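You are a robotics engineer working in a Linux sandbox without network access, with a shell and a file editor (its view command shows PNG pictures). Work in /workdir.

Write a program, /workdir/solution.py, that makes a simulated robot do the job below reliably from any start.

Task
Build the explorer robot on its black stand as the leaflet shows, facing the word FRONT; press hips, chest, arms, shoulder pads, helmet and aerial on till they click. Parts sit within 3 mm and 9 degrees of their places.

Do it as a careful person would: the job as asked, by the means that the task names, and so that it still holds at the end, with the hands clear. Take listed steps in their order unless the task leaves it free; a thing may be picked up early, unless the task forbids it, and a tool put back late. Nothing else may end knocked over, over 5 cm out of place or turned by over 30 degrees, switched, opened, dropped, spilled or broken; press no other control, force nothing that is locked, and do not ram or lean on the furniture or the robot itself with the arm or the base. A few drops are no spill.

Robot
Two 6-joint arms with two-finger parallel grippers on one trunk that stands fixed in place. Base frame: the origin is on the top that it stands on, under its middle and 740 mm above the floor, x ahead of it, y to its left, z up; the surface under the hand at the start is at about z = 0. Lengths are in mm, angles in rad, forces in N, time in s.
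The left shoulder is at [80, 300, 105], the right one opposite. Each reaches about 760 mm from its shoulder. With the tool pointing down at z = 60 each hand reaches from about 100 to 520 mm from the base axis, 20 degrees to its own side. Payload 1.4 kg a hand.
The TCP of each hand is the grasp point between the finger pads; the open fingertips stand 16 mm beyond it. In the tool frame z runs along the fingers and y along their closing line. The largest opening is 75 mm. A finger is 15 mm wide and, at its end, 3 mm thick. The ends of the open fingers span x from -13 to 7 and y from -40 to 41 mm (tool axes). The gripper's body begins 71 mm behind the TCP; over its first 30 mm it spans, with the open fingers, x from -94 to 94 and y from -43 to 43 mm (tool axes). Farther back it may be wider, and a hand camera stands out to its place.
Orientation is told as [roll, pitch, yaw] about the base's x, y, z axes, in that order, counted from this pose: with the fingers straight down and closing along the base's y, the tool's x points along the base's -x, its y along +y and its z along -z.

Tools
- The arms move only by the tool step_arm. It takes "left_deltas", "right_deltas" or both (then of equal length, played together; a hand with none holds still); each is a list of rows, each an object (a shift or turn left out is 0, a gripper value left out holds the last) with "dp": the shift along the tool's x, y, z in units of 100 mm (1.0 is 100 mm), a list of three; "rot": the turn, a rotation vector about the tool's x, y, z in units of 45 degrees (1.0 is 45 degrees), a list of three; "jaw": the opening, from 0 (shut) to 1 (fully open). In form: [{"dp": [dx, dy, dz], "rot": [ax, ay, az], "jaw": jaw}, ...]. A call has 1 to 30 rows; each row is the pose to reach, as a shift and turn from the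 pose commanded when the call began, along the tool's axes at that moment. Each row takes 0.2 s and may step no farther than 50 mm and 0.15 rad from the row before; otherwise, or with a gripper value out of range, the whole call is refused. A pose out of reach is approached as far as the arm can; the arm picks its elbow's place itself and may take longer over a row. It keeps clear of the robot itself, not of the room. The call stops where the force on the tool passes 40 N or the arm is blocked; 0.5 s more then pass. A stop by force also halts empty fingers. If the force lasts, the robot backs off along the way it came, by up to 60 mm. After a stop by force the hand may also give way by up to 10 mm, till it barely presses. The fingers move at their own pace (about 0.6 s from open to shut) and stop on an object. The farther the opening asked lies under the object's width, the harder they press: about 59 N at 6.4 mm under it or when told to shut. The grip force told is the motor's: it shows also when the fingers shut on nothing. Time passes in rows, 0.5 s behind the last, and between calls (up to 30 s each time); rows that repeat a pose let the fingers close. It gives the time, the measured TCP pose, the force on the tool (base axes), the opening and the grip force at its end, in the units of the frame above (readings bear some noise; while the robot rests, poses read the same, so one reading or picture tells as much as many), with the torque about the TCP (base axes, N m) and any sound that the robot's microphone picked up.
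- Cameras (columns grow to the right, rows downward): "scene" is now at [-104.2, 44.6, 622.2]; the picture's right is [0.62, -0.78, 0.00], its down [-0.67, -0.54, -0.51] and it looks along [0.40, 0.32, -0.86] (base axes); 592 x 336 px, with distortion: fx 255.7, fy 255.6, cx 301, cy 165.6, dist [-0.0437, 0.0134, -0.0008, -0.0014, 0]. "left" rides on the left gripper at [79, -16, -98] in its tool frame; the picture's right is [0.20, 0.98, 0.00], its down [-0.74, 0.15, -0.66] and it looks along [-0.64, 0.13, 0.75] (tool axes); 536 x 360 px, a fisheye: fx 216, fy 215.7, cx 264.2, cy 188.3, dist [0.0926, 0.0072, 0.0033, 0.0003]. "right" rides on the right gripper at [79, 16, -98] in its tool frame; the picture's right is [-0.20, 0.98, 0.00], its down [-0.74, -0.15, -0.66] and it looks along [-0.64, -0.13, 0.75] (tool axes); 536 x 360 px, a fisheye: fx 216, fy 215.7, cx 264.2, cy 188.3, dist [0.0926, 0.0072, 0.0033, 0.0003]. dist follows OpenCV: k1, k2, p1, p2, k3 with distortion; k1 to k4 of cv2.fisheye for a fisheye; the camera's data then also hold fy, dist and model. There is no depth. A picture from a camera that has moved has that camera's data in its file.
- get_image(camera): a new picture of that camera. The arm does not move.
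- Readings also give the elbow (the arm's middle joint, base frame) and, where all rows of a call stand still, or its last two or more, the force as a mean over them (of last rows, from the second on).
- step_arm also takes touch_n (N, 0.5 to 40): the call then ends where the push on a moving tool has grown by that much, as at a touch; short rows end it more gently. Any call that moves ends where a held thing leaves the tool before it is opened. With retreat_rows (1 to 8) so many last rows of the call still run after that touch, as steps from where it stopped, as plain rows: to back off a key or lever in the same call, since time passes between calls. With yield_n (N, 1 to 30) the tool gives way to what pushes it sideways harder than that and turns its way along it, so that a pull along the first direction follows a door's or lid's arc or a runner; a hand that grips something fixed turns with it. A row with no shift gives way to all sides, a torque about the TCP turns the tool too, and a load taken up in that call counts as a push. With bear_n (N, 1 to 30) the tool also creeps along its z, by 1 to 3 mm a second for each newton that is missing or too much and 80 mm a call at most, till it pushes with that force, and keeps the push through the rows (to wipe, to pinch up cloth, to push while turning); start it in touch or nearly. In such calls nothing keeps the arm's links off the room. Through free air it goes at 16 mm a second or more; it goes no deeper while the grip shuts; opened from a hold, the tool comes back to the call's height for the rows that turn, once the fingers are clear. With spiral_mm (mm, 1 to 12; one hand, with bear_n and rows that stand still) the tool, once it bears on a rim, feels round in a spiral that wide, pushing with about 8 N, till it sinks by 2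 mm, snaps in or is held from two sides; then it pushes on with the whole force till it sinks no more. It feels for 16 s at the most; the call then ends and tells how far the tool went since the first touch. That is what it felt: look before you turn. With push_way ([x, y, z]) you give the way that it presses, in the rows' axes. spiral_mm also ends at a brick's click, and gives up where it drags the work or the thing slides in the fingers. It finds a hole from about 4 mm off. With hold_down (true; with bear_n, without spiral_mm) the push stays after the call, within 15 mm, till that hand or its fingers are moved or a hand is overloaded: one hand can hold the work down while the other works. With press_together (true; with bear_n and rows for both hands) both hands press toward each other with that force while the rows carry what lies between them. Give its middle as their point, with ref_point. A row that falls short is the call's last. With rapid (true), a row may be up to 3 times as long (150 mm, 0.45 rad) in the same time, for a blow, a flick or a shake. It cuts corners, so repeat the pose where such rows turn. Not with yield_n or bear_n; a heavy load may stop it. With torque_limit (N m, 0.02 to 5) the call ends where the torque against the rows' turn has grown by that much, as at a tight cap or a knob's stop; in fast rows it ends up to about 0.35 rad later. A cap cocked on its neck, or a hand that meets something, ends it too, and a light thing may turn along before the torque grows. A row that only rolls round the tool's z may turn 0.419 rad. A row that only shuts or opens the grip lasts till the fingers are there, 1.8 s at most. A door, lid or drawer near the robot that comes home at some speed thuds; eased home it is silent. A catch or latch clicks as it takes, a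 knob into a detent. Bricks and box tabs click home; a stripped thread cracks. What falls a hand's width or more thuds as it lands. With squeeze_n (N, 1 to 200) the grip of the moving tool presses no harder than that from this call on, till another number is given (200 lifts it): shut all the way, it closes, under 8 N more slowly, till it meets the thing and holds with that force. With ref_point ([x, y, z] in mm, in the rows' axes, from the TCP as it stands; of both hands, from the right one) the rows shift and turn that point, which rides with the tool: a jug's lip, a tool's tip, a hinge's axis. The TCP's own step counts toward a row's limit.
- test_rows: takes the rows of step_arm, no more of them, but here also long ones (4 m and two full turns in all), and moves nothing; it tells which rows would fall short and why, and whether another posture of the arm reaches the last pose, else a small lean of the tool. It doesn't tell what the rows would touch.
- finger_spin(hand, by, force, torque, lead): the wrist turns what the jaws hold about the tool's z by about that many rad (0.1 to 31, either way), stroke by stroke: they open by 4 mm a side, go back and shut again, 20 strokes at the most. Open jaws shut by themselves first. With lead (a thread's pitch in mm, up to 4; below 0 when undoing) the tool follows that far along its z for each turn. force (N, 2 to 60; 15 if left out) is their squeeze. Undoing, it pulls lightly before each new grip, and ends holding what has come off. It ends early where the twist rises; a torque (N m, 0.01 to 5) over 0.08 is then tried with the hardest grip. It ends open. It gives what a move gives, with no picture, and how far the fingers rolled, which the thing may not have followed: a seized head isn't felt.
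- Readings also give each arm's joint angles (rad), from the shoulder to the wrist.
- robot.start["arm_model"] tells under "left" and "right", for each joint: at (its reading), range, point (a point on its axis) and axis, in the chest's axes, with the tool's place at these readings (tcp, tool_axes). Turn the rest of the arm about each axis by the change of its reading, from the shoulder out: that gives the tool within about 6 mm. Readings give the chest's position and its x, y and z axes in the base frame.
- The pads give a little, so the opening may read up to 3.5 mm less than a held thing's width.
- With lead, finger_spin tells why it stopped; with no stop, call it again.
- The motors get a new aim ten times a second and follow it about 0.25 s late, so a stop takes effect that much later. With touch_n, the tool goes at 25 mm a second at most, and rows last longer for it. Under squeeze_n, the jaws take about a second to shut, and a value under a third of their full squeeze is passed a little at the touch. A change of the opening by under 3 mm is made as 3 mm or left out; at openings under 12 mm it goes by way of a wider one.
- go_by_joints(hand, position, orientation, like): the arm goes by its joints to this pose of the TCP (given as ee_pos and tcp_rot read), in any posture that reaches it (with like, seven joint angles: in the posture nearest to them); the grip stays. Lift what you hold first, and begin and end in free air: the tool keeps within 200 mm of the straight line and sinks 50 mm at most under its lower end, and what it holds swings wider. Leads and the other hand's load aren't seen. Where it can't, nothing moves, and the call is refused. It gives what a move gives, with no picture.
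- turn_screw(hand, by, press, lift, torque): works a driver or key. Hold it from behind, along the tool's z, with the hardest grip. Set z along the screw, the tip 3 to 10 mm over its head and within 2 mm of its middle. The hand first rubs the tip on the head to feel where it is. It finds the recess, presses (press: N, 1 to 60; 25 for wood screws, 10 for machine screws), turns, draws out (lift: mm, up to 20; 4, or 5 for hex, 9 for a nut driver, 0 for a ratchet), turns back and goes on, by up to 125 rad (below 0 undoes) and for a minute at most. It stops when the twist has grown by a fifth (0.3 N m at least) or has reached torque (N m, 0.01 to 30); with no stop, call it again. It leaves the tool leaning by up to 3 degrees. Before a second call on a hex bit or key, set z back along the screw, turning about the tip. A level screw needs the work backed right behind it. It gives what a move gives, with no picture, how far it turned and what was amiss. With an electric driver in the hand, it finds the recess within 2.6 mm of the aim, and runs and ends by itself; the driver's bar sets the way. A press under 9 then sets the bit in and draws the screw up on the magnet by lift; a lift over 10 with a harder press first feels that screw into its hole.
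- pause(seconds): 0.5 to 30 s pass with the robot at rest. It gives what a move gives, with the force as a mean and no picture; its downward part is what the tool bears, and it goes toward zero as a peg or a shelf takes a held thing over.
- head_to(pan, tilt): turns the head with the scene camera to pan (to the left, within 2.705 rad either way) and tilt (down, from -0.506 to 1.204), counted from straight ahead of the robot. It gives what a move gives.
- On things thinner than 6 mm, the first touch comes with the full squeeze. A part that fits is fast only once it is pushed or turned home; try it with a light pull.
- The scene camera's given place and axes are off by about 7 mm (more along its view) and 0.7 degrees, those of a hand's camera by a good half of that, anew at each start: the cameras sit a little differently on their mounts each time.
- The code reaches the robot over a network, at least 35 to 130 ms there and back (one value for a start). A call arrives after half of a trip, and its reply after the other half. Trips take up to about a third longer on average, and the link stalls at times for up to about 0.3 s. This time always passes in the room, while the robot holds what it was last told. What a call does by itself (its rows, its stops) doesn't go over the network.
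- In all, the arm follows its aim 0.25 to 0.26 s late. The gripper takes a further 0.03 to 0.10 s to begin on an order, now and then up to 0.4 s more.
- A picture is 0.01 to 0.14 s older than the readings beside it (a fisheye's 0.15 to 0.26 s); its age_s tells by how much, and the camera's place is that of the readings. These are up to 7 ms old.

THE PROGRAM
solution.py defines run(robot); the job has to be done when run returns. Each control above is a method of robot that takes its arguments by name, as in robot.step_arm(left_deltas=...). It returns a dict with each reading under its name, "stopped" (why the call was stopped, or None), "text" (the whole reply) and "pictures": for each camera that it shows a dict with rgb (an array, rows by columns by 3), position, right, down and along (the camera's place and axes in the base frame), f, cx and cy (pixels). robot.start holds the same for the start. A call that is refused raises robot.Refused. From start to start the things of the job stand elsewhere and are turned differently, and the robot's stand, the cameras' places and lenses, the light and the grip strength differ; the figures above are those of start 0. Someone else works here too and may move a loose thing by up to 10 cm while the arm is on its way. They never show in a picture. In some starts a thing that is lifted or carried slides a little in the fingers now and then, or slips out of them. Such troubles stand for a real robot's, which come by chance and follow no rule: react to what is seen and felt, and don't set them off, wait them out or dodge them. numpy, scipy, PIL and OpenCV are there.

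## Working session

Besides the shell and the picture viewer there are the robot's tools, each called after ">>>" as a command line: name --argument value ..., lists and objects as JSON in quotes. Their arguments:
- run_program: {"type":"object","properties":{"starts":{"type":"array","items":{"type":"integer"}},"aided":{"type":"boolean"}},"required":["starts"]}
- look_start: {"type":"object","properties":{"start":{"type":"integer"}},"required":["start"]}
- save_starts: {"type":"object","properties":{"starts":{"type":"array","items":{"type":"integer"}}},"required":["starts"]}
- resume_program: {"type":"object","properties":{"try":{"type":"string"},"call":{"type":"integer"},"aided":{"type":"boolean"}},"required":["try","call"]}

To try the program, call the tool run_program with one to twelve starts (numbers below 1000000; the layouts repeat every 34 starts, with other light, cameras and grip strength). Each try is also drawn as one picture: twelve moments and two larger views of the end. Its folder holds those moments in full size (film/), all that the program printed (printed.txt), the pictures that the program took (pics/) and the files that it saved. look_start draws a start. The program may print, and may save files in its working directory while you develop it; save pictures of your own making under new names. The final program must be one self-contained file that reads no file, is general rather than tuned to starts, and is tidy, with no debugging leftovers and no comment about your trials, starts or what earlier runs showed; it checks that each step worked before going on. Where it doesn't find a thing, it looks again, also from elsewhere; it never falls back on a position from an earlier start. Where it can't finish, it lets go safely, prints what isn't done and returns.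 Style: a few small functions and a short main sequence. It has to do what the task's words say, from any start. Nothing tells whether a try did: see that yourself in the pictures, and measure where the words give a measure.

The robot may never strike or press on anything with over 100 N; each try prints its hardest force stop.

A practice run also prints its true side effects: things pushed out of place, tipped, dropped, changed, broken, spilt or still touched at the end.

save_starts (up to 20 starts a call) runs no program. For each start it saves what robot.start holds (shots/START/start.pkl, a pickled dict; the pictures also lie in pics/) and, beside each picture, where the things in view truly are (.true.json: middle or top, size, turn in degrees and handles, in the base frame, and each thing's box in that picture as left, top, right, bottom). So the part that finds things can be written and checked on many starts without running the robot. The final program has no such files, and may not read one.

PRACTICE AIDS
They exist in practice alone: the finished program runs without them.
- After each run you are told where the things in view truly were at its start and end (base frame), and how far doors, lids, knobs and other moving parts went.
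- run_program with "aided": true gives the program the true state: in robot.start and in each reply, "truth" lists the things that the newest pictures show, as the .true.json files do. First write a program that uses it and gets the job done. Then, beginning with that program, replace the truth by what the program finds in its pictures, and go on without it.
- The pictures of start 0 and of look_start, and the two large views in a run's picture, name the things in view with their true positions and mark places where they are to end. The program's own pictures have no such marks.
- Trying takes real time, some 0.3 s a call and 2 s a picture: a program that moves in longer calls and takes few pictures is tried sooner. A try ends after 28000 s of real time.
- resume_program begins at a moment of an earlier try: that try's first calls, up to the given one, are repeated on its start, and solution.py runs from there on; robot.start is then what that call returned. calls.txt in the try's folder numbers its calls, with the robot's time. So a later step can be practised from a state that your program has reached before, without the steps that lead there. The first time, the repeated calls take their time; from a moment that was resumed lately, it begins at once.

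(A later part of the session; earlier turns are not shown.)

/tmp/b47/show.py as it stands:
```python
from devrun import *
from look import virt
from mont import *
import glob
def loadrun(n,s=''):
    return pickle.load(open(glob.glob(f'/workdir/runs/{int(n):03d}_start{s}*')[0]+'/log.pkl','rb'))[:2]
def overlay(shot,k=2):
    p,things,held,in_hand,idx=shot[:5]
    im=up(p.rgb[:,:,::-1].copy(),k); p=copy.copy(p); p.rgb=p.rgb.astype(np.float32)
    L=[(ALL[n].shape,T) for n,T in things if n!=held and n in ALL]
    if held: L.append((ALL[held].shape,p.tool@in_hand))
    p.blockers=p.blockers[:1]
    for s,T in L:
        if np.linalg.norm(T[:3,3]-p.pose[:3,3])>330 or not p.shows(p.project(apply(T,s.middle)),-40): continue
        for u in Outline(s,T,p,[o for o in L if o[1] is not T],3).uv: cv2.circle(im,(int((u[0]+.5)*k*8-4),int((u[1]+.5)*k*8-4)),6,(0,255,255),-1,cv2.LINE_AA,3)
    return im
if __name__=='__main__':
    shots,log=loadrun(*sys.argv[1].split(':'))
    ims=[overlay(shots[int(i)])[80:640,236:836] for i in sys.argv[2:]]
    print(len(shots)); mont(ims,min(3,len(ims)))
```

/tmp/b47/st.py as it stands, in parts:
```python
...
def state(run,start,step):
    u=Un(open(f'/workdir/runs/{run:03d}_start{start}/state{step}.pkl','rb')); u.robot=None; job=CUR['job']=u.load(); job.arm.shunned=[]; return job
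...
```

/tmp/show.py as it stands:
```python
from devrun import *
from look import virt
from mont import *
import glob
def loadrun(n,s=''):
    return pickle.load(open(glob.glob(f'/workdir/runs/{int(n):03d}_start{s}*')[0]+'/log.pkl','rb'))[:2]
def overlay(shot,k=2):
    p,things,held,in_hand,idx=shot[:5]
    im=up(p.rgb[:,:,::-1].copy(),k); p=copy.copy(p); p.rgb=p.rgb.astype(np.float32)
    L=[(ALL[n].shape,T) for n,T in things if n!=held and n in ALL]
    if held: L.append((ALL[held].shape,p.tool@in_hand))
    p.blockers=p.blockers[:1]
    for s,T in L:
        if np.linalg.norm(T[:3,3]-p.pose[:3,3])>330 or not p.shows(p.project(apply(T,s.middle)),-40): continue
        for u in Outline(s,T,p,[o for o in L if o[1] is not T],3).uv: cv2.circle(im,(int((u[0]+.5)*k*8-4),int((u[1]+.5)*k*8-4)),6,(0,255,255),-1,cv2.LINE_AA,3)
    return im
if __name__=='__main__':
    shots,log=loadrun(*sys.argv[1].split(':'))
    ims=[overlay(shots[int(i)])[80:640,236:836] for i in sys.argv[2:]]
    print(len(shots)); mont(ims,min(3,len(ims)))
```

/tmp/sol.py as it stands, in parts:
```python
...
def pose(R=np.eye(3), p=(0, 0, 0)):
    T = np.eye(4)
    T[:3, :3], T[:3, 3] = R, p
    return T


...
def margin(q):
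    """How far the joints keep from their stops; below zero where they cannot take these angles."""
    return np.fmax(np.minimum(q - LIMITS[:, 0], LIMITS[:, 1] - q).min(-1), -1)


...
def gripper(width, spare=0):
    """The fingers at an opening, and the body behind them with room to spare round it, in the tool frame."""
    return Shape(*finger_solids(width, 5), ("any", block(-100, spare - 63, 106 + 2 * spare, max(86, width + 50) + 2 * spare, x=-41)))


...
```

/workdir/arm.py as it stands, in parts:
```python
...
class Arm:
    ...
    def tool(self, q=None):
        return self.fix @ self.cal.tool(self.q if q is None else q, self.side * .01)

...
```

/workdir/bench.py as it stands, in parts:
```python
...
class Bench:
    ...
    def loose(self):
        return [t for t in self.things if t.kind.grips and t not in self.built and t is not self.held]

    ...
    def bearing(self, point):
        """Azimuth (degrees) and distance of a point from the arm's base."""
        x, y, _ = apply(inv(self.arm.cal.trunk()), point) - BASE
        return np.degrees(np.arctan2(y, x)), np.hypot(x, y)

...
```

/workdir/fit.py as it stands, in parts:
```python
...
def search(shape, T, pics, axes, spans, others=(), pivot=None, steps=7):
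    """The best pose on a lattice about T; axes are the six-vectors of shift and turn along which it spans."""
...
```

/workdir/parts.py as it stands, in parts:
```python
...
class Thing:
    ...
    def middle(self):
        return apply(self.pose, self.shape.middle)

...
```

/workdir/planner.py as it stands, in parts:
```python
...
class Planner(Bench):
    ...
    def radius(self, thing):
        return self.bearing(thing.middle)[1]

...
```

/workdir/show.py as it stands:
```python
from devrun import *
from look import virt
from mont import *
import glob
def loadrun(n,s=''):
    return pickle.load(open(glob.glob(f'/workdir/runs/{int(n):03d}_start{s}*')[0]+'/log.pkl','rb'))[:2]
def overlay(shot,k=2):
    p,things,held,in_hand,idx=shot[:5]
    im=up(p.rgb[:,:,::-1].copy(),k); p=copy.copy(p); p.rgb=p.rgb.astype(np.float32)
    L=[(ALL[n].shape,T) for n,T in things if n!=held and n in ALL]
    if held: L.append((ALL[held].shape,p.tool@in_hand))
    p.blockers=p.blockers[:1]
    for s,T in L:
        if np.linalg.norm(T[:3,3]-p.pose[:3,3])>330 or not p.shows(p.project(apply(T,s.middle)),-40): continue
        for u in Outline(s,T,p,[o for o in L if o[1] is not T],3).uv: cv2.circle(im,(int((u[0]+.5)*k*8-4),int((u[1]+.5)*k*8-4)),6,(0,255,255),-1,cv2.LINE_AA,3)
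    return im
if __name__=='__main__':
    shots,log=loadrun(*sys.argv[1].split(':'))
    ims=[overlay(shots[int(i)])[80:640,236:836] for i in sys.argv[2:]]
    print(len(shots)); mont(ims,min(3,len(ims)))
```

```bash
cd /workdir && cat st.py t99.py t10.py devsol.py devrun.py pr.sh sm.sh build.py
```

```text
from show import *
def state(run,start,step):
    u=Un(open(f'/workdir/runs/{run:03d}_start{start}/state{step}.pkl','rb')); u.robot=None; job=CUR['job']=u.load(); job.arm.shunned=[]; job.other_hand=getattr(job,'other_hand',pose(p=(299,-241,150))); return job
def listing(job):
    for t in job.things:
        if t not in job.built: print('  ',t.kind.name,t.pose[:3,3].round(0),'up',t.pose[2,:3].round(1),'yaw %d'%np.degrees(np.arctan2(t.pose[1,0],t.pose[0,0])),'az/r %d %d'%job.bearing(t.middle))
lean=lambda T:round(np.degrees(np.arctan2(-T[2,0],-T[2,2])))
def tellplan(p,T=None): print(p and ('cost %.1f w %d'%(p.cost,p.width),p.goal is not None and p.goal[:3,3].round(),p.first[:3,3].round()))
def final(run,start,step,k=-1):
    job=state(run,start,step); shots,log=loadrun(run,start)
    job.things=list(job.built)
    for n,T in shots[k][1]:
        if not any(t.kind.name==n and np.linalg.norm(t.pose[:3,3]-T[:3,3])<8 for t in job.built): job.things.append(Thing(ALL[n],T))
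    return job,shots,log
def live(job,shot):
    p=copy.copy(shot[0]); p.rgb=p.rgb.astype(np.float32); tint(p,job.arm.mat_colour); p.blockers=p.blockers[:1]; return p
"""dry planner from the state 0 of a run: t99.py RUN:start [step]"""
from st import *
import t10
from t10 import Dry
t10.V='-v' in sys.argv
def poke_cost(job,thing):
    arm, corner = job.arm, np.array([FINGER[0][2], 0, FINGER[0][0]])
    top = thing.pose @ pose(p=thing.shape.high * Z)
    for h in (0,180,90,270):
        poses = np.array([top @ pose(tool(h, lean)) @ pose(p=-corner) for lean in range(0, 73, 6)])
        c=comfort(arm, poses) + comfort(arm, lifted(poses, 25))
        print('    poke',h,c.round(1),[round(clearance(arm, arm.joints(lifted(T, 15)), 16, job.obstacles()),1) if k<np.inf else None for T,k in zip(poses,c)])
if __name__=='__main__':
    run,start=map(int,sys.argv[1].split(':')); first=int(sys.argv[2]) if len(sys.argv)>2 and sys.argv[2]!='-v' else 0
    job=state(run,start,first); job.__class__=Dry; print('stand',job.all(STAND)[0].pose[:3,3],job.bearing(job.all(STAND)[0].middle)); listing(job)
    for step in range(first,20):
        try:
            job.build()
            if step in (9,10): poke_cost(job,job.built[-1])
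        except Trouble as e:
            print('  FAIL',step,repr(e)); s=job.seat(); t=[t for t in job.loose() if t.kind is s.kind][0]; t.pose=s.at(); job.built.append(t)
from off import *
import glob
lean=lambda T:round(np.degrees(np.arctan2(-T[2,0],-T[2,2])))
class Dry(Job):
    def move(s,thing,goal,rest):
        p=s.plan_move(thing,goal); print('  ',len(s.built),'move',thing.kind.name,goal[:2,3].round(),'up',goal[2,:3].round(1),'cost %.1f'%p.cost,'w',p.width,'lean',lean(thing.pose@p.first),lean(goal@p.last)); thing.pose=rest
    def drag(s,thing):
        p=s.pinch(thing,25)
        print('  ',len(s.built),'drag',thing.kind.name,'r %.0f'%s.radius(thing),'cost %.1f tilt %.2f w %.0f'%(p.cost,(thing.pose@p.first)[2,1],p.width),'tip z %.0f'%apply(thing.pose@p.first,[1,0,14.7])[2]); thing.pose=thing.pose@p.last@inv(p.first)
    def mount(s,thing,seat):
        b=s.plan_mount(thing,seat); T=seat.at()@b.last
        if b.cost>8 or V: print('  ',len(s.built),seat.kind.name,'cost %.1f'%b.cost,'w',b.width,'lean',lean(T),'at',b.last[:3,3].round(),'rel',b.ending,'yaw',round(np.degrees(np.arctan2(T[1,1],T[0,1]))-90))
        if thing.kind is FLAG:
            seat=next(w for w in seat.turned(3) if s.release(thing,w,b.last,b.width)); thing.pose=seat.at()
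            print('     flag turn %.0f'%np.degrees(seat.yaw),'rel %.0f'%np.degrees(np.arctan2(b.last[0,1],b.last[1,1])),'cost %.1f'%b.cost,b.last[:3,3].round())
            if abs(seat.yaw)>.09: return
        thing.pose=seat.at(); s.built.append(thing)
def dry(n):
    f=f'/workdir/dry{n}.pkl'
    if not os.path.exists(f):
        arm,pics=load_survey(n); job=Job.__new__(Job); job.arm=arm; job.things=[]; job.built=[]; job.held=None; job.dice=np.random.default_rng(0)
        job.take_stock(arm.calibrate(pics),False); Pk(open(f,'wb')).dump(job)
    job=Un(open(f,'rb')).load(); job.__class__=Dry; job.arm.reply={'right_tcp_rot':[0,0,0],'right_ee_pos':[299,-241,126]}; job.arm.shunned=[]; return job
V='-v' in sys.argv
if __name__=='__main__':
  for n in [int(a) for a in sys.argv[1:] if a!='-v']:
    job=dry(n); print('start',n); t0=time.time()
    for step in range(20):
        try: job.build()
        except Trouble as e: print('  FAIL',step,repr(e)); break
    print('  t %.0f'%(time.time()-t0),flush=True)
import sys; sys.path.insert(0,'/workdir')
from devrun import *
def run(robot): drive(robot)
import sys, os, json, pickle, time, traceback
sys.path.insert(0,'/workdir')
from job import *
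np.set_printoptions(precision=2,suppress=True,linewidth=200)
KINDS={'purple boot':BOOT,'white shin':SHIN,'grey thigh':THIGH,'black waist':WAIST,'blue air tank':TANK,'grey backpack':BACKPACK,'flag':FLAG,'yellow lantern':LANTERN,
 'white hip block':HIPS,'purple chest':CHEST,'orange shoulder pad':PAD,'white helmet':HELMET,'orange aerial':AERIAL,'figure stand':STAND}
LEAF=LEAFLET
def from_truth(n):
    out=[]
    for t in json.load(open(f'/workdir/runs/007_start{n}/truth.json')):
        k=KINDS.get(t['name'])
        if t['name']=='white arm': k=LEFT_ARM if t['centre'][0]<330 else RIGHT_ARM
        yaw=t['yaw']
        if k is None and t['name']!='leaflet': continue
        if t['name']=='leaflet': k=LEAF; yaw=t['yaw']
        R=rz(np.radians(yaw)); T=pose(R,np.array(t['centre'])-R@k.shape.middle); T[2,3]=t['foot_top_z'][0]
        out.append(Thing(k,T))
        if k is LANTERN: out.append(Thing(RACK,pose(R,[*(np.array(t['centre'])+R@[0,32,0])[:2],0])))
    return out
class Logger:
    def __init__(s,robot): s.r=robot; s.Refused=robot.Refused; s.start=robot.start; s.log=[]
    def __getattr__(s,name):
        f=getattr(s.r,name)
        def g(**kw):
            r=f(**kw); s.log.append((name,kw,{k:v for k,v in r.items() if k!='pictures'})); return r
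        return g
ALL={k.name:k for k in list(globals().values()) if isinstance(k,Kind)}
class Pk(pickle.Pickler):
    def persistent_id(s,o):
        if isinstance(o,Kind): return ('k',o.name)
        if isinstance(o,Shape):
            for k in ALL.values():
                if k.shape is o: return ('s',k.name)
        if isinstance(o,Logger): return ('r',0)
class Un(pickle.Unpickler):
    def persistent_load(s,i): return s.robot if i[0]=='r' else ALL[i[1]] if i[0]=='k' else ALL[i[1]].shape
SHOTS=[]; CUR={}; T0=time.time()
_look=Arm.look
def logged(self):
    job=CUR['job']; p=_look(self); c=copy.copy(p); c.rgb=p.rgb.astype(np.uint8); c.tints=None
    SHOTS.append((c,[(t.kind.name,t.pose.copy()) for t in job.things],job.held and job.held.kind.name,job.in_hand,len(job.arm.robot.log))); return p
Arm.look=logged
def save_state(job,step):
    Pk(open(f'state{step}.pkl','wb')).dump(job); print('%d %s (call %d) wall %d cpu %d'%(step,STEPS[step][0].name,len(job.arm.robot.log)+CUR.get('base',0),time.time()-T0,time.process_time()))
def resume(robot,run,step,base):
    start=os.getcwd().split('_')[-1]
    u=Un(open(f'/workdir/runs/{run:03d}_{start}/state{step}.pkl','rb')); u.robot=Logger(robot); job=CUR['job']=u.load(); CUR['base']=base; return job
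def setup(robot):
    job=CUR['job']=Job(Logger(robot))
    job.first_survey()
    return job
def gauge(job,truth):
    t=next(t for t in truth if t['name']=='figure stand'); R=rz(np.radians(t['yaw'])); T=pose(R,np.array(t['centre'])-R@STAND.shape.middle); T[2,3]=0
    return T@inv(job.all(STAND)[0].pose)
def drive(robot,first=0,last=20,res=None):
    go(resume(robot,*res) if res else setup(robot),first,last)
def go(job,first,last):
    try:
        for step in range(first,last):
            save_state(job,step)
            if not job.complete(step): break
        if last==20: job.leave()
    except Exception: traceback.print_exc(file=sys.stdout)
    finish(job); print(' '*1500)
def finish(job):
    pickle.dump((SHOTS,job.arm.robot.log),open('log.pkl','wb'))
#!/bin/bash
# compact print of a run's log: pr.sh RUN [from-regex] [start] [to-regex]
f=$(ls -d /workdir/runs/$(printf %03d $1)_start${3}*|head -1)/printed.txt
sed -n "/${2:-.}/,/${4:-NEVER}/p" $f | sed 's/  */ /g; s/\[ /[/g; s/ \]/]/g; s/\(\[[^]]*\]\)/\1/g; s/\([0-9]\.[0-9]\)[0-9]\{2,\}/\1/g' | python3 -c "
import sys,re
for l in sys.stdin:
    l=re.sub(r'\[([^\]\']*)\]',lambda m:'['+' '.join(('%.1f'%float(x)).replace('-0.0','0').replace('.0','') for x in m.group(1).split())+']' if re.fullmatch(r'[-0-9. e]*',m.group(1)) else m.group(0),l.rstrip())
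    if l: print(l[:170])"
#!/bin/bash
# summary of a run: sm.sh RUN
for d in /workdir/runs/$(printf %03d $1)_start*; do echo "== ${d##*start}"; grep -E "^(step|[0-9]+ |Trace|[A-Za-z]*Error|not done|Not done)" $d/printed.txt | cut -c1-100 | uniq -c | awk '$2~/^[0-9]+$/{sub(/\)/,"",$(NF-4)); printf "%s:%s ", $2, $(NF-4); next}{n=$1; $1=""; print "\n   " $0 (n>1?" x" n:"")}END{print ""}'; done
"""Joins the modules into one file without the development notes."""
import ast, re, sys
out=[]
for name in 'kin cam calib shapes fit parts scene arm plan bench planner job'.split():
    text=open(f'/workdir/{name}.py').read(); lines=text.split('\n'); drop=set()
    for node in ast.walk(ast.parse(text)):
        seg=lambda n: ast.get_source_segment(text,n)
        if (isinstance(node,ast.ImportFrom) and node.names[0].name=='*' or isinstance(node,ast.FunctionDef) and node.name=='note'
            or isinstance(node,ast.Expr) and seg(node).startswith('note(') or isinstance(node,ast.If) and seg(node.test)=='DEBUG'
            or isinstance(node,ast.Assign) and seg(node).startswith('DEBUG')):
            drop|=set(range(node.lineno-1,node.end_lineno))
    out.append('\n'.join(l for i,l in enumerate(lines) if i not in drop).strip('\n'))
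text='\n\n\n'.join(out)+'\n'
text=re.sub(r'\n{2,}(?=(def |class |@|# ---))','\n\n\n',text)
text=re.sub(r'\n{4,}','\n\n\n',text)
compile(text,'solution.py','exec')
open(sys.argv[1] if len(sys.argv)>1 else '/workdir/solution.py','w').write(text)
print(text.count('\n'),'lines')
```

```bash
cd /workdir && cat > t104.py <<'E'
from st import *
import glob,re
seen={}
for f in sorted(glob.glob('/workdir/runs/0[45]*_start*/state0.pkl')):
    run,start=map(int,re.search(r'runs/(\d+)_start(\d+)',f).groups()); seen[start%34]=(run,start)
for lay in sorted(seen):
    try: job=state(*seen[lay],0)
    except Exception as e: print(lay,seen[lay],'ERR',repr(e)[:50]); continue
    far=sorted([t for t in job.loose() if job.radius(t)>520],key=job.radius,reverse=True)
    print(lay,seen[lay],'; '.join('%s (%d,%d) az%d r%d'%(t.kind.name,*t.middle[:2],*job.bearing(t.middle)) for t in far))
E
python3 t104.py; cat kin.py
```

```text
0 (51, 0) helmet (778,480) az16 r724; aerial (774,295) az1 r701; chest (643,358) az7 r571
5 (40, 5) aerial (713,527) az20 r708; helmet (716,438) az13 r689; right arm (627,512) az21 r621; chest (648,378) az8 r613; waist (560,462) az18 r542
9 (52, 9) helmet (778,470) az11 r743; aerial (762,334) az1 r707; chest (631,350) az3 r578
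10 (51, 10) aerial (761,475) az13 r734; helmet (648,541) az21 r647; right arm (595,496) az19 r582; chest (618,382) az8 r575
11 (40, 11) aerial (787,408) az7 r742; chest (701,272) az-3 r647; helmet (641,483) az16 r618; right arm (638,385) az7 r592; hips (532,510) az23 r527
12 (52, 12) helmet (732,489) az16 r697; aerial (759,262) az-2 r695; chest (666,353) az5 r606; right arm (590,542) az25 r584
13 (52, 13) aerial (790,367) az5 r727; helmet (707,472) az15 r665; chest (645,379) az8 r584; right arm (599,495) az20 r570
14 (52, 14) aerial (796,353) az4 r731; helmet (668,495) az18 r633; chest (656,351) az5 r593
15 (53, 15) aerial (792,399) az7 r741; right arm (591,583) az27 r604; helmet (575,578) az27 r587; chest (619,381) az7 r567; waist (582,289) az-1 r523
16 (53, 16) aerial (767,392) az7 r719; helmet (673,568) az23 r672; right arm (674,448) az13 r636; chest (682,316) az1 r628; waist (570,415) az12 r528
17 (53, 17) aerial (686,522) az20 r670; helmet (631,593) az27 r648; chest (646,366) az7 r596; right arm (581,557) az26 r587; waist (580,289) az0 r526
18 (53, 18) aerial (762,399) az6 r716; helmet (661,582) az23 r677; chest (630,384) az7 r584; right arm (494,601) az33 r545
19 (57, 19) helmet (647,605) az27 r670; aerial (673,525) az20 r662; chest (666,265) az-2 r615; hips (643,431) az13 r607; right arm (519,602) az33 r558; thigh (580,356) az6 r532; waist (550,476) az20 r529
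20 (56, 54) helmet (345,857) az63 r614; chest (526,682) az39 r594; aerial (349,775) az58 r545
21 (54, 21) aerial (740,276) az0 r682; helmet (584,528) az24 r573; chest (625,361) az7 r570; right arm (506,575) az32 r525
22 (56, 22) helmet (773,371) az5 r714; chest (712,264) az-3 r650; aerial (686,427) az11 r636; thigh (606,296) az0 r544; waist (586,423) az12 r537; hips (546,497) az21 r522
23 (56, 23) aerial (826,276) az1 r748; helmet (750,478) az17 r687; right arm (655,506) az22 r603; chest (652,361) az8 r573
24 (56, 24) aerial (812,357) az4 r764; helmet (648,532) az21 r639; chest (666,363) az6 r619; right arm (568,583) az29 r587
25 (57, 25) aerial (822,332) az1 r766; helmet (687,586) az23 r693; chest (704,278) az-2 r648; right arm (675,433) az11 r633; waist (589,411) az11 r544
26 (57, 26) aerial (787,326) az1 r716; helmet (687,450) az13 r636; right arm (582,571) az27 r582; chest (635,379) az7 r571
27 (57, 27) aerial (777,427) az8 r740; helmet (647,495) az16 r632; chest (627,348) az3 r581; right arm (568,537) az23 r574
28 (57, 28) helmet (738,531) az20 r712; aerial (702,444) az13 r654; chest (649,317) az2 r587; hips (618,454) az16 r575; right arm (559,558) az28 r557
29 (57, 29) aerial (716,536) az21 r690; helmet (655,559) az24 r642; chest (680,339) az4 r618; waist (606,422) az13 r555; hips (555,494) az22 r525
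30 (57, 30) aerial (736,311) az1 r699; right arm (620,562) az24 r639; chest (653,355) az5 r619; helmet (626,477) az16 r615; waist (598,263) az-3 r563
31 (57, 31) aerial (768,480) az16 r712; helmet (724,500) az19 r675; chest (649,335) az5 r573; right arm (588,528) az25 r556
32 (57, 32) aerial (799,323) az0 r759; helmet (661,607) az23 r691; chest (665,377) az4 r629; right arm (601,576) az23 r624
33 (57, 33) aerial (708,466) az12 r678; right arm (607,565) az24 r621; helmet (607,469) az15 r582; chest (624,375) az6 r575
import copy
import itertools
from collections import namedtuple
from contextlib import suppress
from dataclasses import dataclass, replace
from functools import cached_property, lru_cache, partial

import cv2
import numpy as np
from scipy.spatial import ConvexHull
from scipy.spatial.transform import Rotation as Rot

# ---------------------------------------------------------------- poses and the left arm's kinematics

X, Y, Z = np.eye(3)
DOWN = np.diag([-1.0, 1.0, -1.0])
BASE, HAND = np.array([60.0, 300, 105]), np.array([-44, 0, -166.25])
SWEEP = np.array([500, 500, 400, 250, 200, 120])  # about how far the hand moves for a radian of each joint
# The elbow is kept off its full stretch, where the arm does not follow its rows.
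LIMITS = np.array([[-2.583, 3.019], [-1.536, 2.059], [0.42, 3.054], [-1.536, 1.536], [0.035, 3.107], [-2.059, 2.059]])


def note(*words):
    print(*[np.round(w, 2) if isinstance(w, (float, np.ndarray)) else w for w in words])


def rx(a):
    c, s = np.cos(a), np.sin(a)
    return np.array([[1, 0, 0], [0, c, -s], [0, s, c]])


def ry(a):
    c, s = np.cos(a), np.sin(a)
    return np.array([[c, 0, s], [0, 1, 0], [-s, 0, c]])


def rz(a):
    c, s = np.cos(a), np.sin(a)
    return np.array([[c, -s, 0], [s, c, 0], [0, 0, 1]])


def pose(R=np.eye(3), p=(0, 0, 0)):
    T = np.eye(4)
    T[:3, :3], T[:3, 3] = R, p
    return T


def inv(T):
    return pose(T[:3, :3].T, -T[:3, :3].T @ T[:3, 3])


def apply(T, points):
    return points @ T[:3, :3].T + T[:3, 3]


def unit(v):
    return v / np.linalg.norm(v, axis=-1, keepdims=True)


def turn(w):
    return Rot.from_rotvec(w).as_matrix()


def rotvec(T):
    return Rot.from_matrix(T[:3, :3]).as_rotvec()


def difference(A, B):
    """The shift and the rotation vector that lead from pose B to pose A."""
    return np.r_[A[:3, 3] - B[:3, 3], rotvec(A[:3, :3] @ B[:3, :3].T)]


def shifted(T, d):
    return pose(turn(d[3:]) @ T[:3, :3], T[:3, 3] + d[:3])


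def moved(T, d, pivot):
    return pose(p=pivot + d[:3]) @ pose(turn(d[3:])) @ pose(p=-pivot) @ T


def lifted(T, height):
    return pose(p=(0, 0, height)) @ T


def tool(yaw, lean, roll=0):
    """The tool's axes when it heads towards yaw and leans outward from pointing down (degrees)."""
    return rz(np.radians(yaw)) @ ry(-np.radians(lean)) @ rx(np.radians(roll)) @ DOWN


def chain(q):
    """The tool's pose, and a point and the axis of each joint."""
    A = rz(-q[0])
    shoulder = BASE + A @ [20, 0, 0]
    elbow = shoulder + A @ ry(q[1]) @ [0, 0, 264]
    wrist = elbow + A @ ry(q[1] + q[2] - np.pi / 2) @ [245, 0, 60]
    B = A @ ry(q[1] + q[2] + q[3] - np.pi)
    knuckle = wrist + B @ [0, 0, -74]
    C = B @ rx(q[4] - np.pi / 2) @ rz(q[5])
    return (pose(C @ DOWN, knuckle + C @ HAND), np.array([BASE, shoulder, elbow, wrist, knuckle, knuckle]),
            np.array([-Z, A[:, 1], A[:, 1], A[:, 1], B[:, 0], C[:, 2]]))


def fk(q):
    return chain(q)[0]


def jac(q, point=np.zeros(3)):
    """How a point of the tool shifts, and the tool turns, with each joint."""
    T, points, axes = chain(q)
    return np.vstack([np.cross(axes, apply(T, point) - points).T, axes.T])


def links(q):
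    """Middles and radii of balls that hold the elbow, the forearm and the wrist motors."""
    _, points, axes = chain(q)
    forearm = points[3] - np.outer(np.linspace(0, 245, 9), rz(-q[0]) @ ry(q[1] + q[2] - np.pi / 2) @ X)
    return np.vstack([forearm, points[2], points[4], points[4] + 58 * axes[4]]), np.array([42, 40, 38, 38, 38, 40, 45, 55, 58, 58, 42, 42])


def weight_lever(q):
    """The lever of the hand's weight about each joint."""
    return -jac(q, np.array([-40, 0, -110]))[2]


def ik(T):
    """Joint angles for a tool pose, or for a list of them; not a number where it is out of reach."""
    C = T[..., :3, :3] @ DOWN
    x, y, z = (T[..., :3, 3] - C @ HAND - BASE).T
    yaw, rows = np.arctan2(y, x), np.moveaxis(C, (-2, -1), (0, 1))
    ahead, side = np.cos(yaw) * rows[0] + np.sin(yaw) * rows[1], np.cos(yaw) * rows[1] - np.sin(yaw) * rows[0]
    pitch, forearm = np.arctan2(ahead[2], rows[2, 2]), np.hypot(245, 60)
    out, up = np.hypot(x, y) + 74 * np.sin(pitch) - 20, z + 74 * np.cos(pitch)
    with np.errstate(invalid="ignore"):
        bend = np.arccos((out ** 2 + up ** 2 - 264 ** 2 - forearm ** 2) / (2 * 264 * forearm))
    shoulder = np.arctan2(out, up) - np.arctan2(forearm * np.sin(bend), 264 + forearm * np.cos(bend))
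    elbow = bend + np.arctan2(60, 245)
    return np.array([-yaw, shoulder, elbow, pitch + np.pi - shoulder - elbow, np.arccos(np.clip(side[2], -1, 1)), np.arctan2(side[0], side[1])]).T


def margin(q):
    """How far the joints keep from their stops; below zero where they cannot take these angles."""
    return np.fmax(np.minimum(q - LIMITS[:, 0], LIMITS[:, 1] - q).min(-1), -1)


def read_pose(reply, hand="left"):
    return pose(Rot.from_euler("xyz", reply[f"{hand}_tcp_rot"]).as_matrix() @ DOWN, reply[f"{hand}_ee_pos"])
```

```bash
cd /workdir && sed -i 's/^            if step in (9,10): poke_cost.*$//' t99.py && mkdir -p /tmp/dry && cat > dryall.sh <<'E'
#!/bin/bash
# dry planner on the given RUN:start list; output in /tmp/dry
export OMP_NUM_THREADS=1 OPENBLAS_NUM_THREADS=1
printf '%s\n' "$@" | xargs -P2 -I{} sh -c '( time python3 /workdir/t99.py {} ) > /tmp/dry/{}.txt 2>&1'
E
sed -i 's/sh -c/bash -c/' dryall.sh; chmod +x dryall.sh; time ./dryall.sh 57:19 56:22 56:23 56:24 57:25 57:26 57:27 57:28 57:29 57:30 57:31 57:32 57:33; grep -H -E "FAIL|real" /tmp/dry/*.txt
```

```text
/tmp/dry/56:22.txt:  FAIL 8 Trouble('the chest cannot be brought to its place')
/tmp/dry/56:22.txt:real	0m31.770s
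/tmp/dry/56:23.txt:  FAIL 17 Trouble('the aerial cannot be brought to its place')
/tmp/dry/56:23.txt:real	0m31.636s
/tmp/dry/56:24.txt:  FAIL 17 Trouble('the aerial cannot be brought to its place')
/tmp/dry/56:24.txt:real	0m41.476s
/tmp/dry/57:19.txt:real	0m37.963s
/tmp/dry/57:25.txt:  FAIL 17 Trouble('the aerial cannot be brought to its place')
/tmp/dry/57:25.txt:real	0m30.476s
/tmp/dry/57:26.txt:  FAIL 17 Trouble('the aerial cannot be brought to its place')
/tmp/dry/57:26.txt:real	1m3.300s
/tmp/dry/57:27.txt:real	0m28.921s
/tmp/dry/57:28.txt:real	0m38.781s
/tmp/dry/57:29.txt:real	0m31.089s
/tmp/dry/57:30.txt:  FAIL 12 Trouble('the shoulder pad cannot be brought to its place')
/tmp/dry/57:30.txt:  FAIL 13 Trouble('the backpack cannot be brought to its place')
/tmp/dry/57:30.txt:real	0m33.968s
/tmp/dry/57:31.txt:real	0m36.387s
/tmp/dry/57:32.txt:  FAIL 17 Trouble('the aerial cannot be brought to its place')
/tmp/dry/57:32.txt:real	0m32.363s
/tmp/dry/57:33.txt:real	0m31.482s
real	4m1.730s
user	7m42.461s
sys	0m2.584s
```

```bash
cd /workdir && cat > t105.py <<'E'
from st import *
for w in (8,24):
  print('opening',w)
  pts=np.vstack([gripper(w).points,WRIST.points])
  for h in (8,12,16,20,24):
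    row=[]
    for twist in (0,20,40,50,60,70,80,90,100,110):
      best=(0,0,0)
      for sg in (1,-1):
        for lean_ in range(40,92,1):
          for slant in range(-20,21,4):
            R=tool(slant,lean_)@rz(np.radians(sg*twist))
            low=((pts-FINGERTIP)@R[2])
            body=low[pts[:,2]<-60].min()
            if body+h<4: continue
            rs=np.arange(680,800,2.)
            T=np.array([pose(R,np.array([60+r,300,h])-R@FINGERTIP) for r in rs[:1]]).repeat(len(rs),0); T[:,0,3]+=rs-rs[0]
            q=ik(T); ok=(margin(q)>.065)
            if ok.any() and rs[ok].max()>best[0]: best=(rs[ok].max(),lean_,sg*twist,slant)
      row.append('%d/%d/%d'%best[:3])
    print(h,row)
E
time python3 t105.py; for s in 56:23 56:24 57:25 57:26 57:32 56:22; do grep -E "^   (aerial|helmet|chest)" /tmp/dry/$s.txt; done; cat /tmp/dry/57:30.txt
```

```text
opening 8
8 ['688/50/0', '702/53/-20', '734/60/-40', '752/65/-50', '752/63/-60', '754/62/70', '758/62/80', '764/63/90', '748/55/100', '732/48/110']
12 ['694/52/0', '710/55/-20', '740/62/-40', '758/67/-50', '758/66/-60', '760/65/70', '764/65/80', '770/66/90', '754/57/100', '740/51/110']
16 ['698/53/0', '712/56/-20', '742/63/-40', '760/68/-50', '762/68/-60', '766/68/-70', '770/68/80', '774/68/90', '758/59/100', '746/53/110']
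20 ['704/55/0', '718/58/-20', '748/65/-40', '764/70/-50', '770/71/-60', '770/70/-70', '774/70/80', '778/71/90', '764/62/100', '750/55/110']
24 ['708/56/0', '722/59/-20', '750/66/-40', '768/72/-50', '774/74/-60', '776/73/-70', '778/73/80', '782/74/90', '768/64/100', '756/57/110']
opening 24
8 ['688/50/0', '702/53/-20', '734/60/-40', '752/65/-50', '752/63/-60', '754/62/70', '758/62/80', '764/63/90', '748/55/100', '732/48/110']
12 ['694/52/0', '710/55/-20', '740/62/-40', '758/67/-50', '758/66/-60', '760/65/70', '764/65/80', '770/66/90', '754/57/100', '740/51/110']
16 ['698/53/0', '712/56/-20', '742/63/-40', '760/68/-50', '762/68/-60', '766/68/-70', '770/68/80', '774/68/90', '758/59/100', '746/53/110']
20 ['704/55/0', '718/58/-20', '748/65/-40', '764/70/-50', '770/71/-60', '770/70/-70', '774/70/80', '778/71/90', '764/62/100', '750/55/110']
24 ['708/56/0', '722/59/-20', '750/66/-40', '768/72/-50', '774/74/-60', '776/73/-70', '778/73/80', '782/74/90', '768/64/100', '756/57/110']
   aerial [826. 276.   0.] up [-0.  0.  1.] yaw -118 az/r 1 748
   helmet [751. 478.  -0.] up [0. 0. 1.] yaw -134 az/r 17 687
   chest [644. 369.   0.] up [-0.  0.  1.] yaw -134 az/r 8 573
   aerial [813. 357.   0.] up [-0. -0.  1.] yaw -120 az/r 4 764
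   helmet [649. 531.   0.] up [0. 0. 1.] yaw -156 az/r 21 639
   chest [659. 372.   0.] up [-0.  0.  1.] yaw -137 az/r 6 619
   helmet [688. 586.   0.] up [0. 0. 1.] yaw -114 az/r 23 693
   aerial [822. 333.   0.] up [-0. -0.  1.] yaw -118 az/r 1 766
   chest [696. 285.   0.] up [0. 0. 1.] yaw -128 az/r -2 648
   aerial [787. 327.   0.] up [-0.  0.  1.] yaw -116 az/r 1 716
   chest [627. 387.   0.] up [-0.  0.  1.] yaw -132 az/r 7 571
   helmet [689. 449.   0.] up [-0. -0.  1.] yaw -134 az/r 13 636
   aerial [800. 324.   0.] up [-0.  0.  1.] yaw -145 az/r 0 759
   chest [657. 385.   0.] up [-0.  0.  1.] yaw -133 az/r 4 629
   helmet [662. 607.   0.] up [0. 0. 1.] yaw -130 az/r 23 691
   aerial [686. 428.   0.] up [-0.  0.  1.] yaw -147 az/r 11 636
   helmet [775. 372.   0.] up [ 0. -0.  1.] yaw -90 az/r 5 714
   chest [702. 270.   0.] up [0. 0. 1.] yaw -119 az/r -3 650
stand [437.711 246.466  -0.   ] (np.float64(-7.330989065400083), np.float64(402.27238979831776))
   stand [438. 246.  -0.] up [ 0. -0.  1.] yaw -134 az/r -7 402
   leaflet [612.  65.   0.] up [-0. -0.  1.] yaw -137 az/r -22 623
   shoulder pad [177. 240.  -0.] up [-0.  0.  1.] yaw -163 az/r -23 154
   shoulder pad [232. 208.  -0.] up [-0. -0.  1.] yaw -156 az/r -25 216
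   boot [296. 290.   0.] up [-0.  0.  1.] yaw -106 az/r -2 251
   shin [347. 160.   0.] up [-0.  0.  1.] yaw -152 az/r -24 339
   tank [350.  78.   0.] up [0. 0. 1.] yaw -128 az/r -35 386
   thigh [403.  68.   0.] up [ 0. -0.  1.] yaw -137 az/r -32 435
   backpack [271. 100.   0.] up [-0.  0.  1.] yaw -122 az/r -40 310
   waist [599. 264.   0.] up [ 0. -0.  1.] yaw -118 az/r -3 563
   boot [518. 362.   0.] up [-0. -0.  1.] yaw -119 az/r 7 478
   thigh [553. 309.   0.] up [0. 0. 1.] yaw -161 az/r 0 516
   shin [408. 385.   0.] up [-0.  0.  1.] yaw -142 az/r 13 379
   hips [497. 487.   0.] up [ 0. -0.  1.] yaw -122 az/r 22 495
   tank [280. -12.   0.] up [-0.  0.  1.] yaw -128 az/r -51 397
   aerial [736. 312.  -0.] up [-0.  0.  1.] yaw -149 az/r 1 699
   left arm [183.  92.   0.] up [0. 0. 1.] yaw -106 az/r -59 247
   helmet [628. 477.   0.] up [-0. -0.  1.] yaw -132 az/r 16 615
   rack [229. -44.  -0.] up [-0.  0.  1.] yaw 44 az/r -60 396
   right arm [625. 539.   0.] up [-0.  0.  1.] yaw -145 az/r 24 639
   chest [649. 366.   0.] up [-0.  0.  1.] yaw -157 az/r 5 619
   flag [252. -68.   4.] up [-0.1  0.   1. ] yaw -135 az/r -61 432
   lantern [206. -22.   4.] up [-0.  0.  1.] yaw -130 az/r -62 366
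   6 move helmet [283. 426.] up [0. 0. 1.] cost 4.4 w 32 lean 40 40
   6 drag aerial r 700 cost 8.3 tilt -0.43 w 5 tip z 19
   6 move aerial [316. 560.] up [0. 0. 1.] cost 7.0 w 16 lean 40 40
   9 move right arm [461. 423.] up [0. 0. 1.] cost 1.2 w 18 lean 48 48
   10 move left arm [418. 415.] up [0. 0. 1.] cost 1.4 w 35 lean 28 28
   10 left arm cost 9.3 w 18 lean 56 at [25.  0. 66.] rel 0 yaw 45
  FAIL 12 Trouble('the shoulder pad cannot be brought to its place')
  FAIL 13 Trouble('the backpack cannot be brought to its place')
   17 aerial cost 14.8 w 47.8 lean 44 at [-0. -2. 27.] rel 0 yaw -45
     flag turn 0 rel -150 cost 4.5 [ 2. -1. 78.]

real	0m33.968s
user	0m33.661s
sys	0m0.156s
real	0m7.223s
user	0m7.341s
sys	0m0.068s
```

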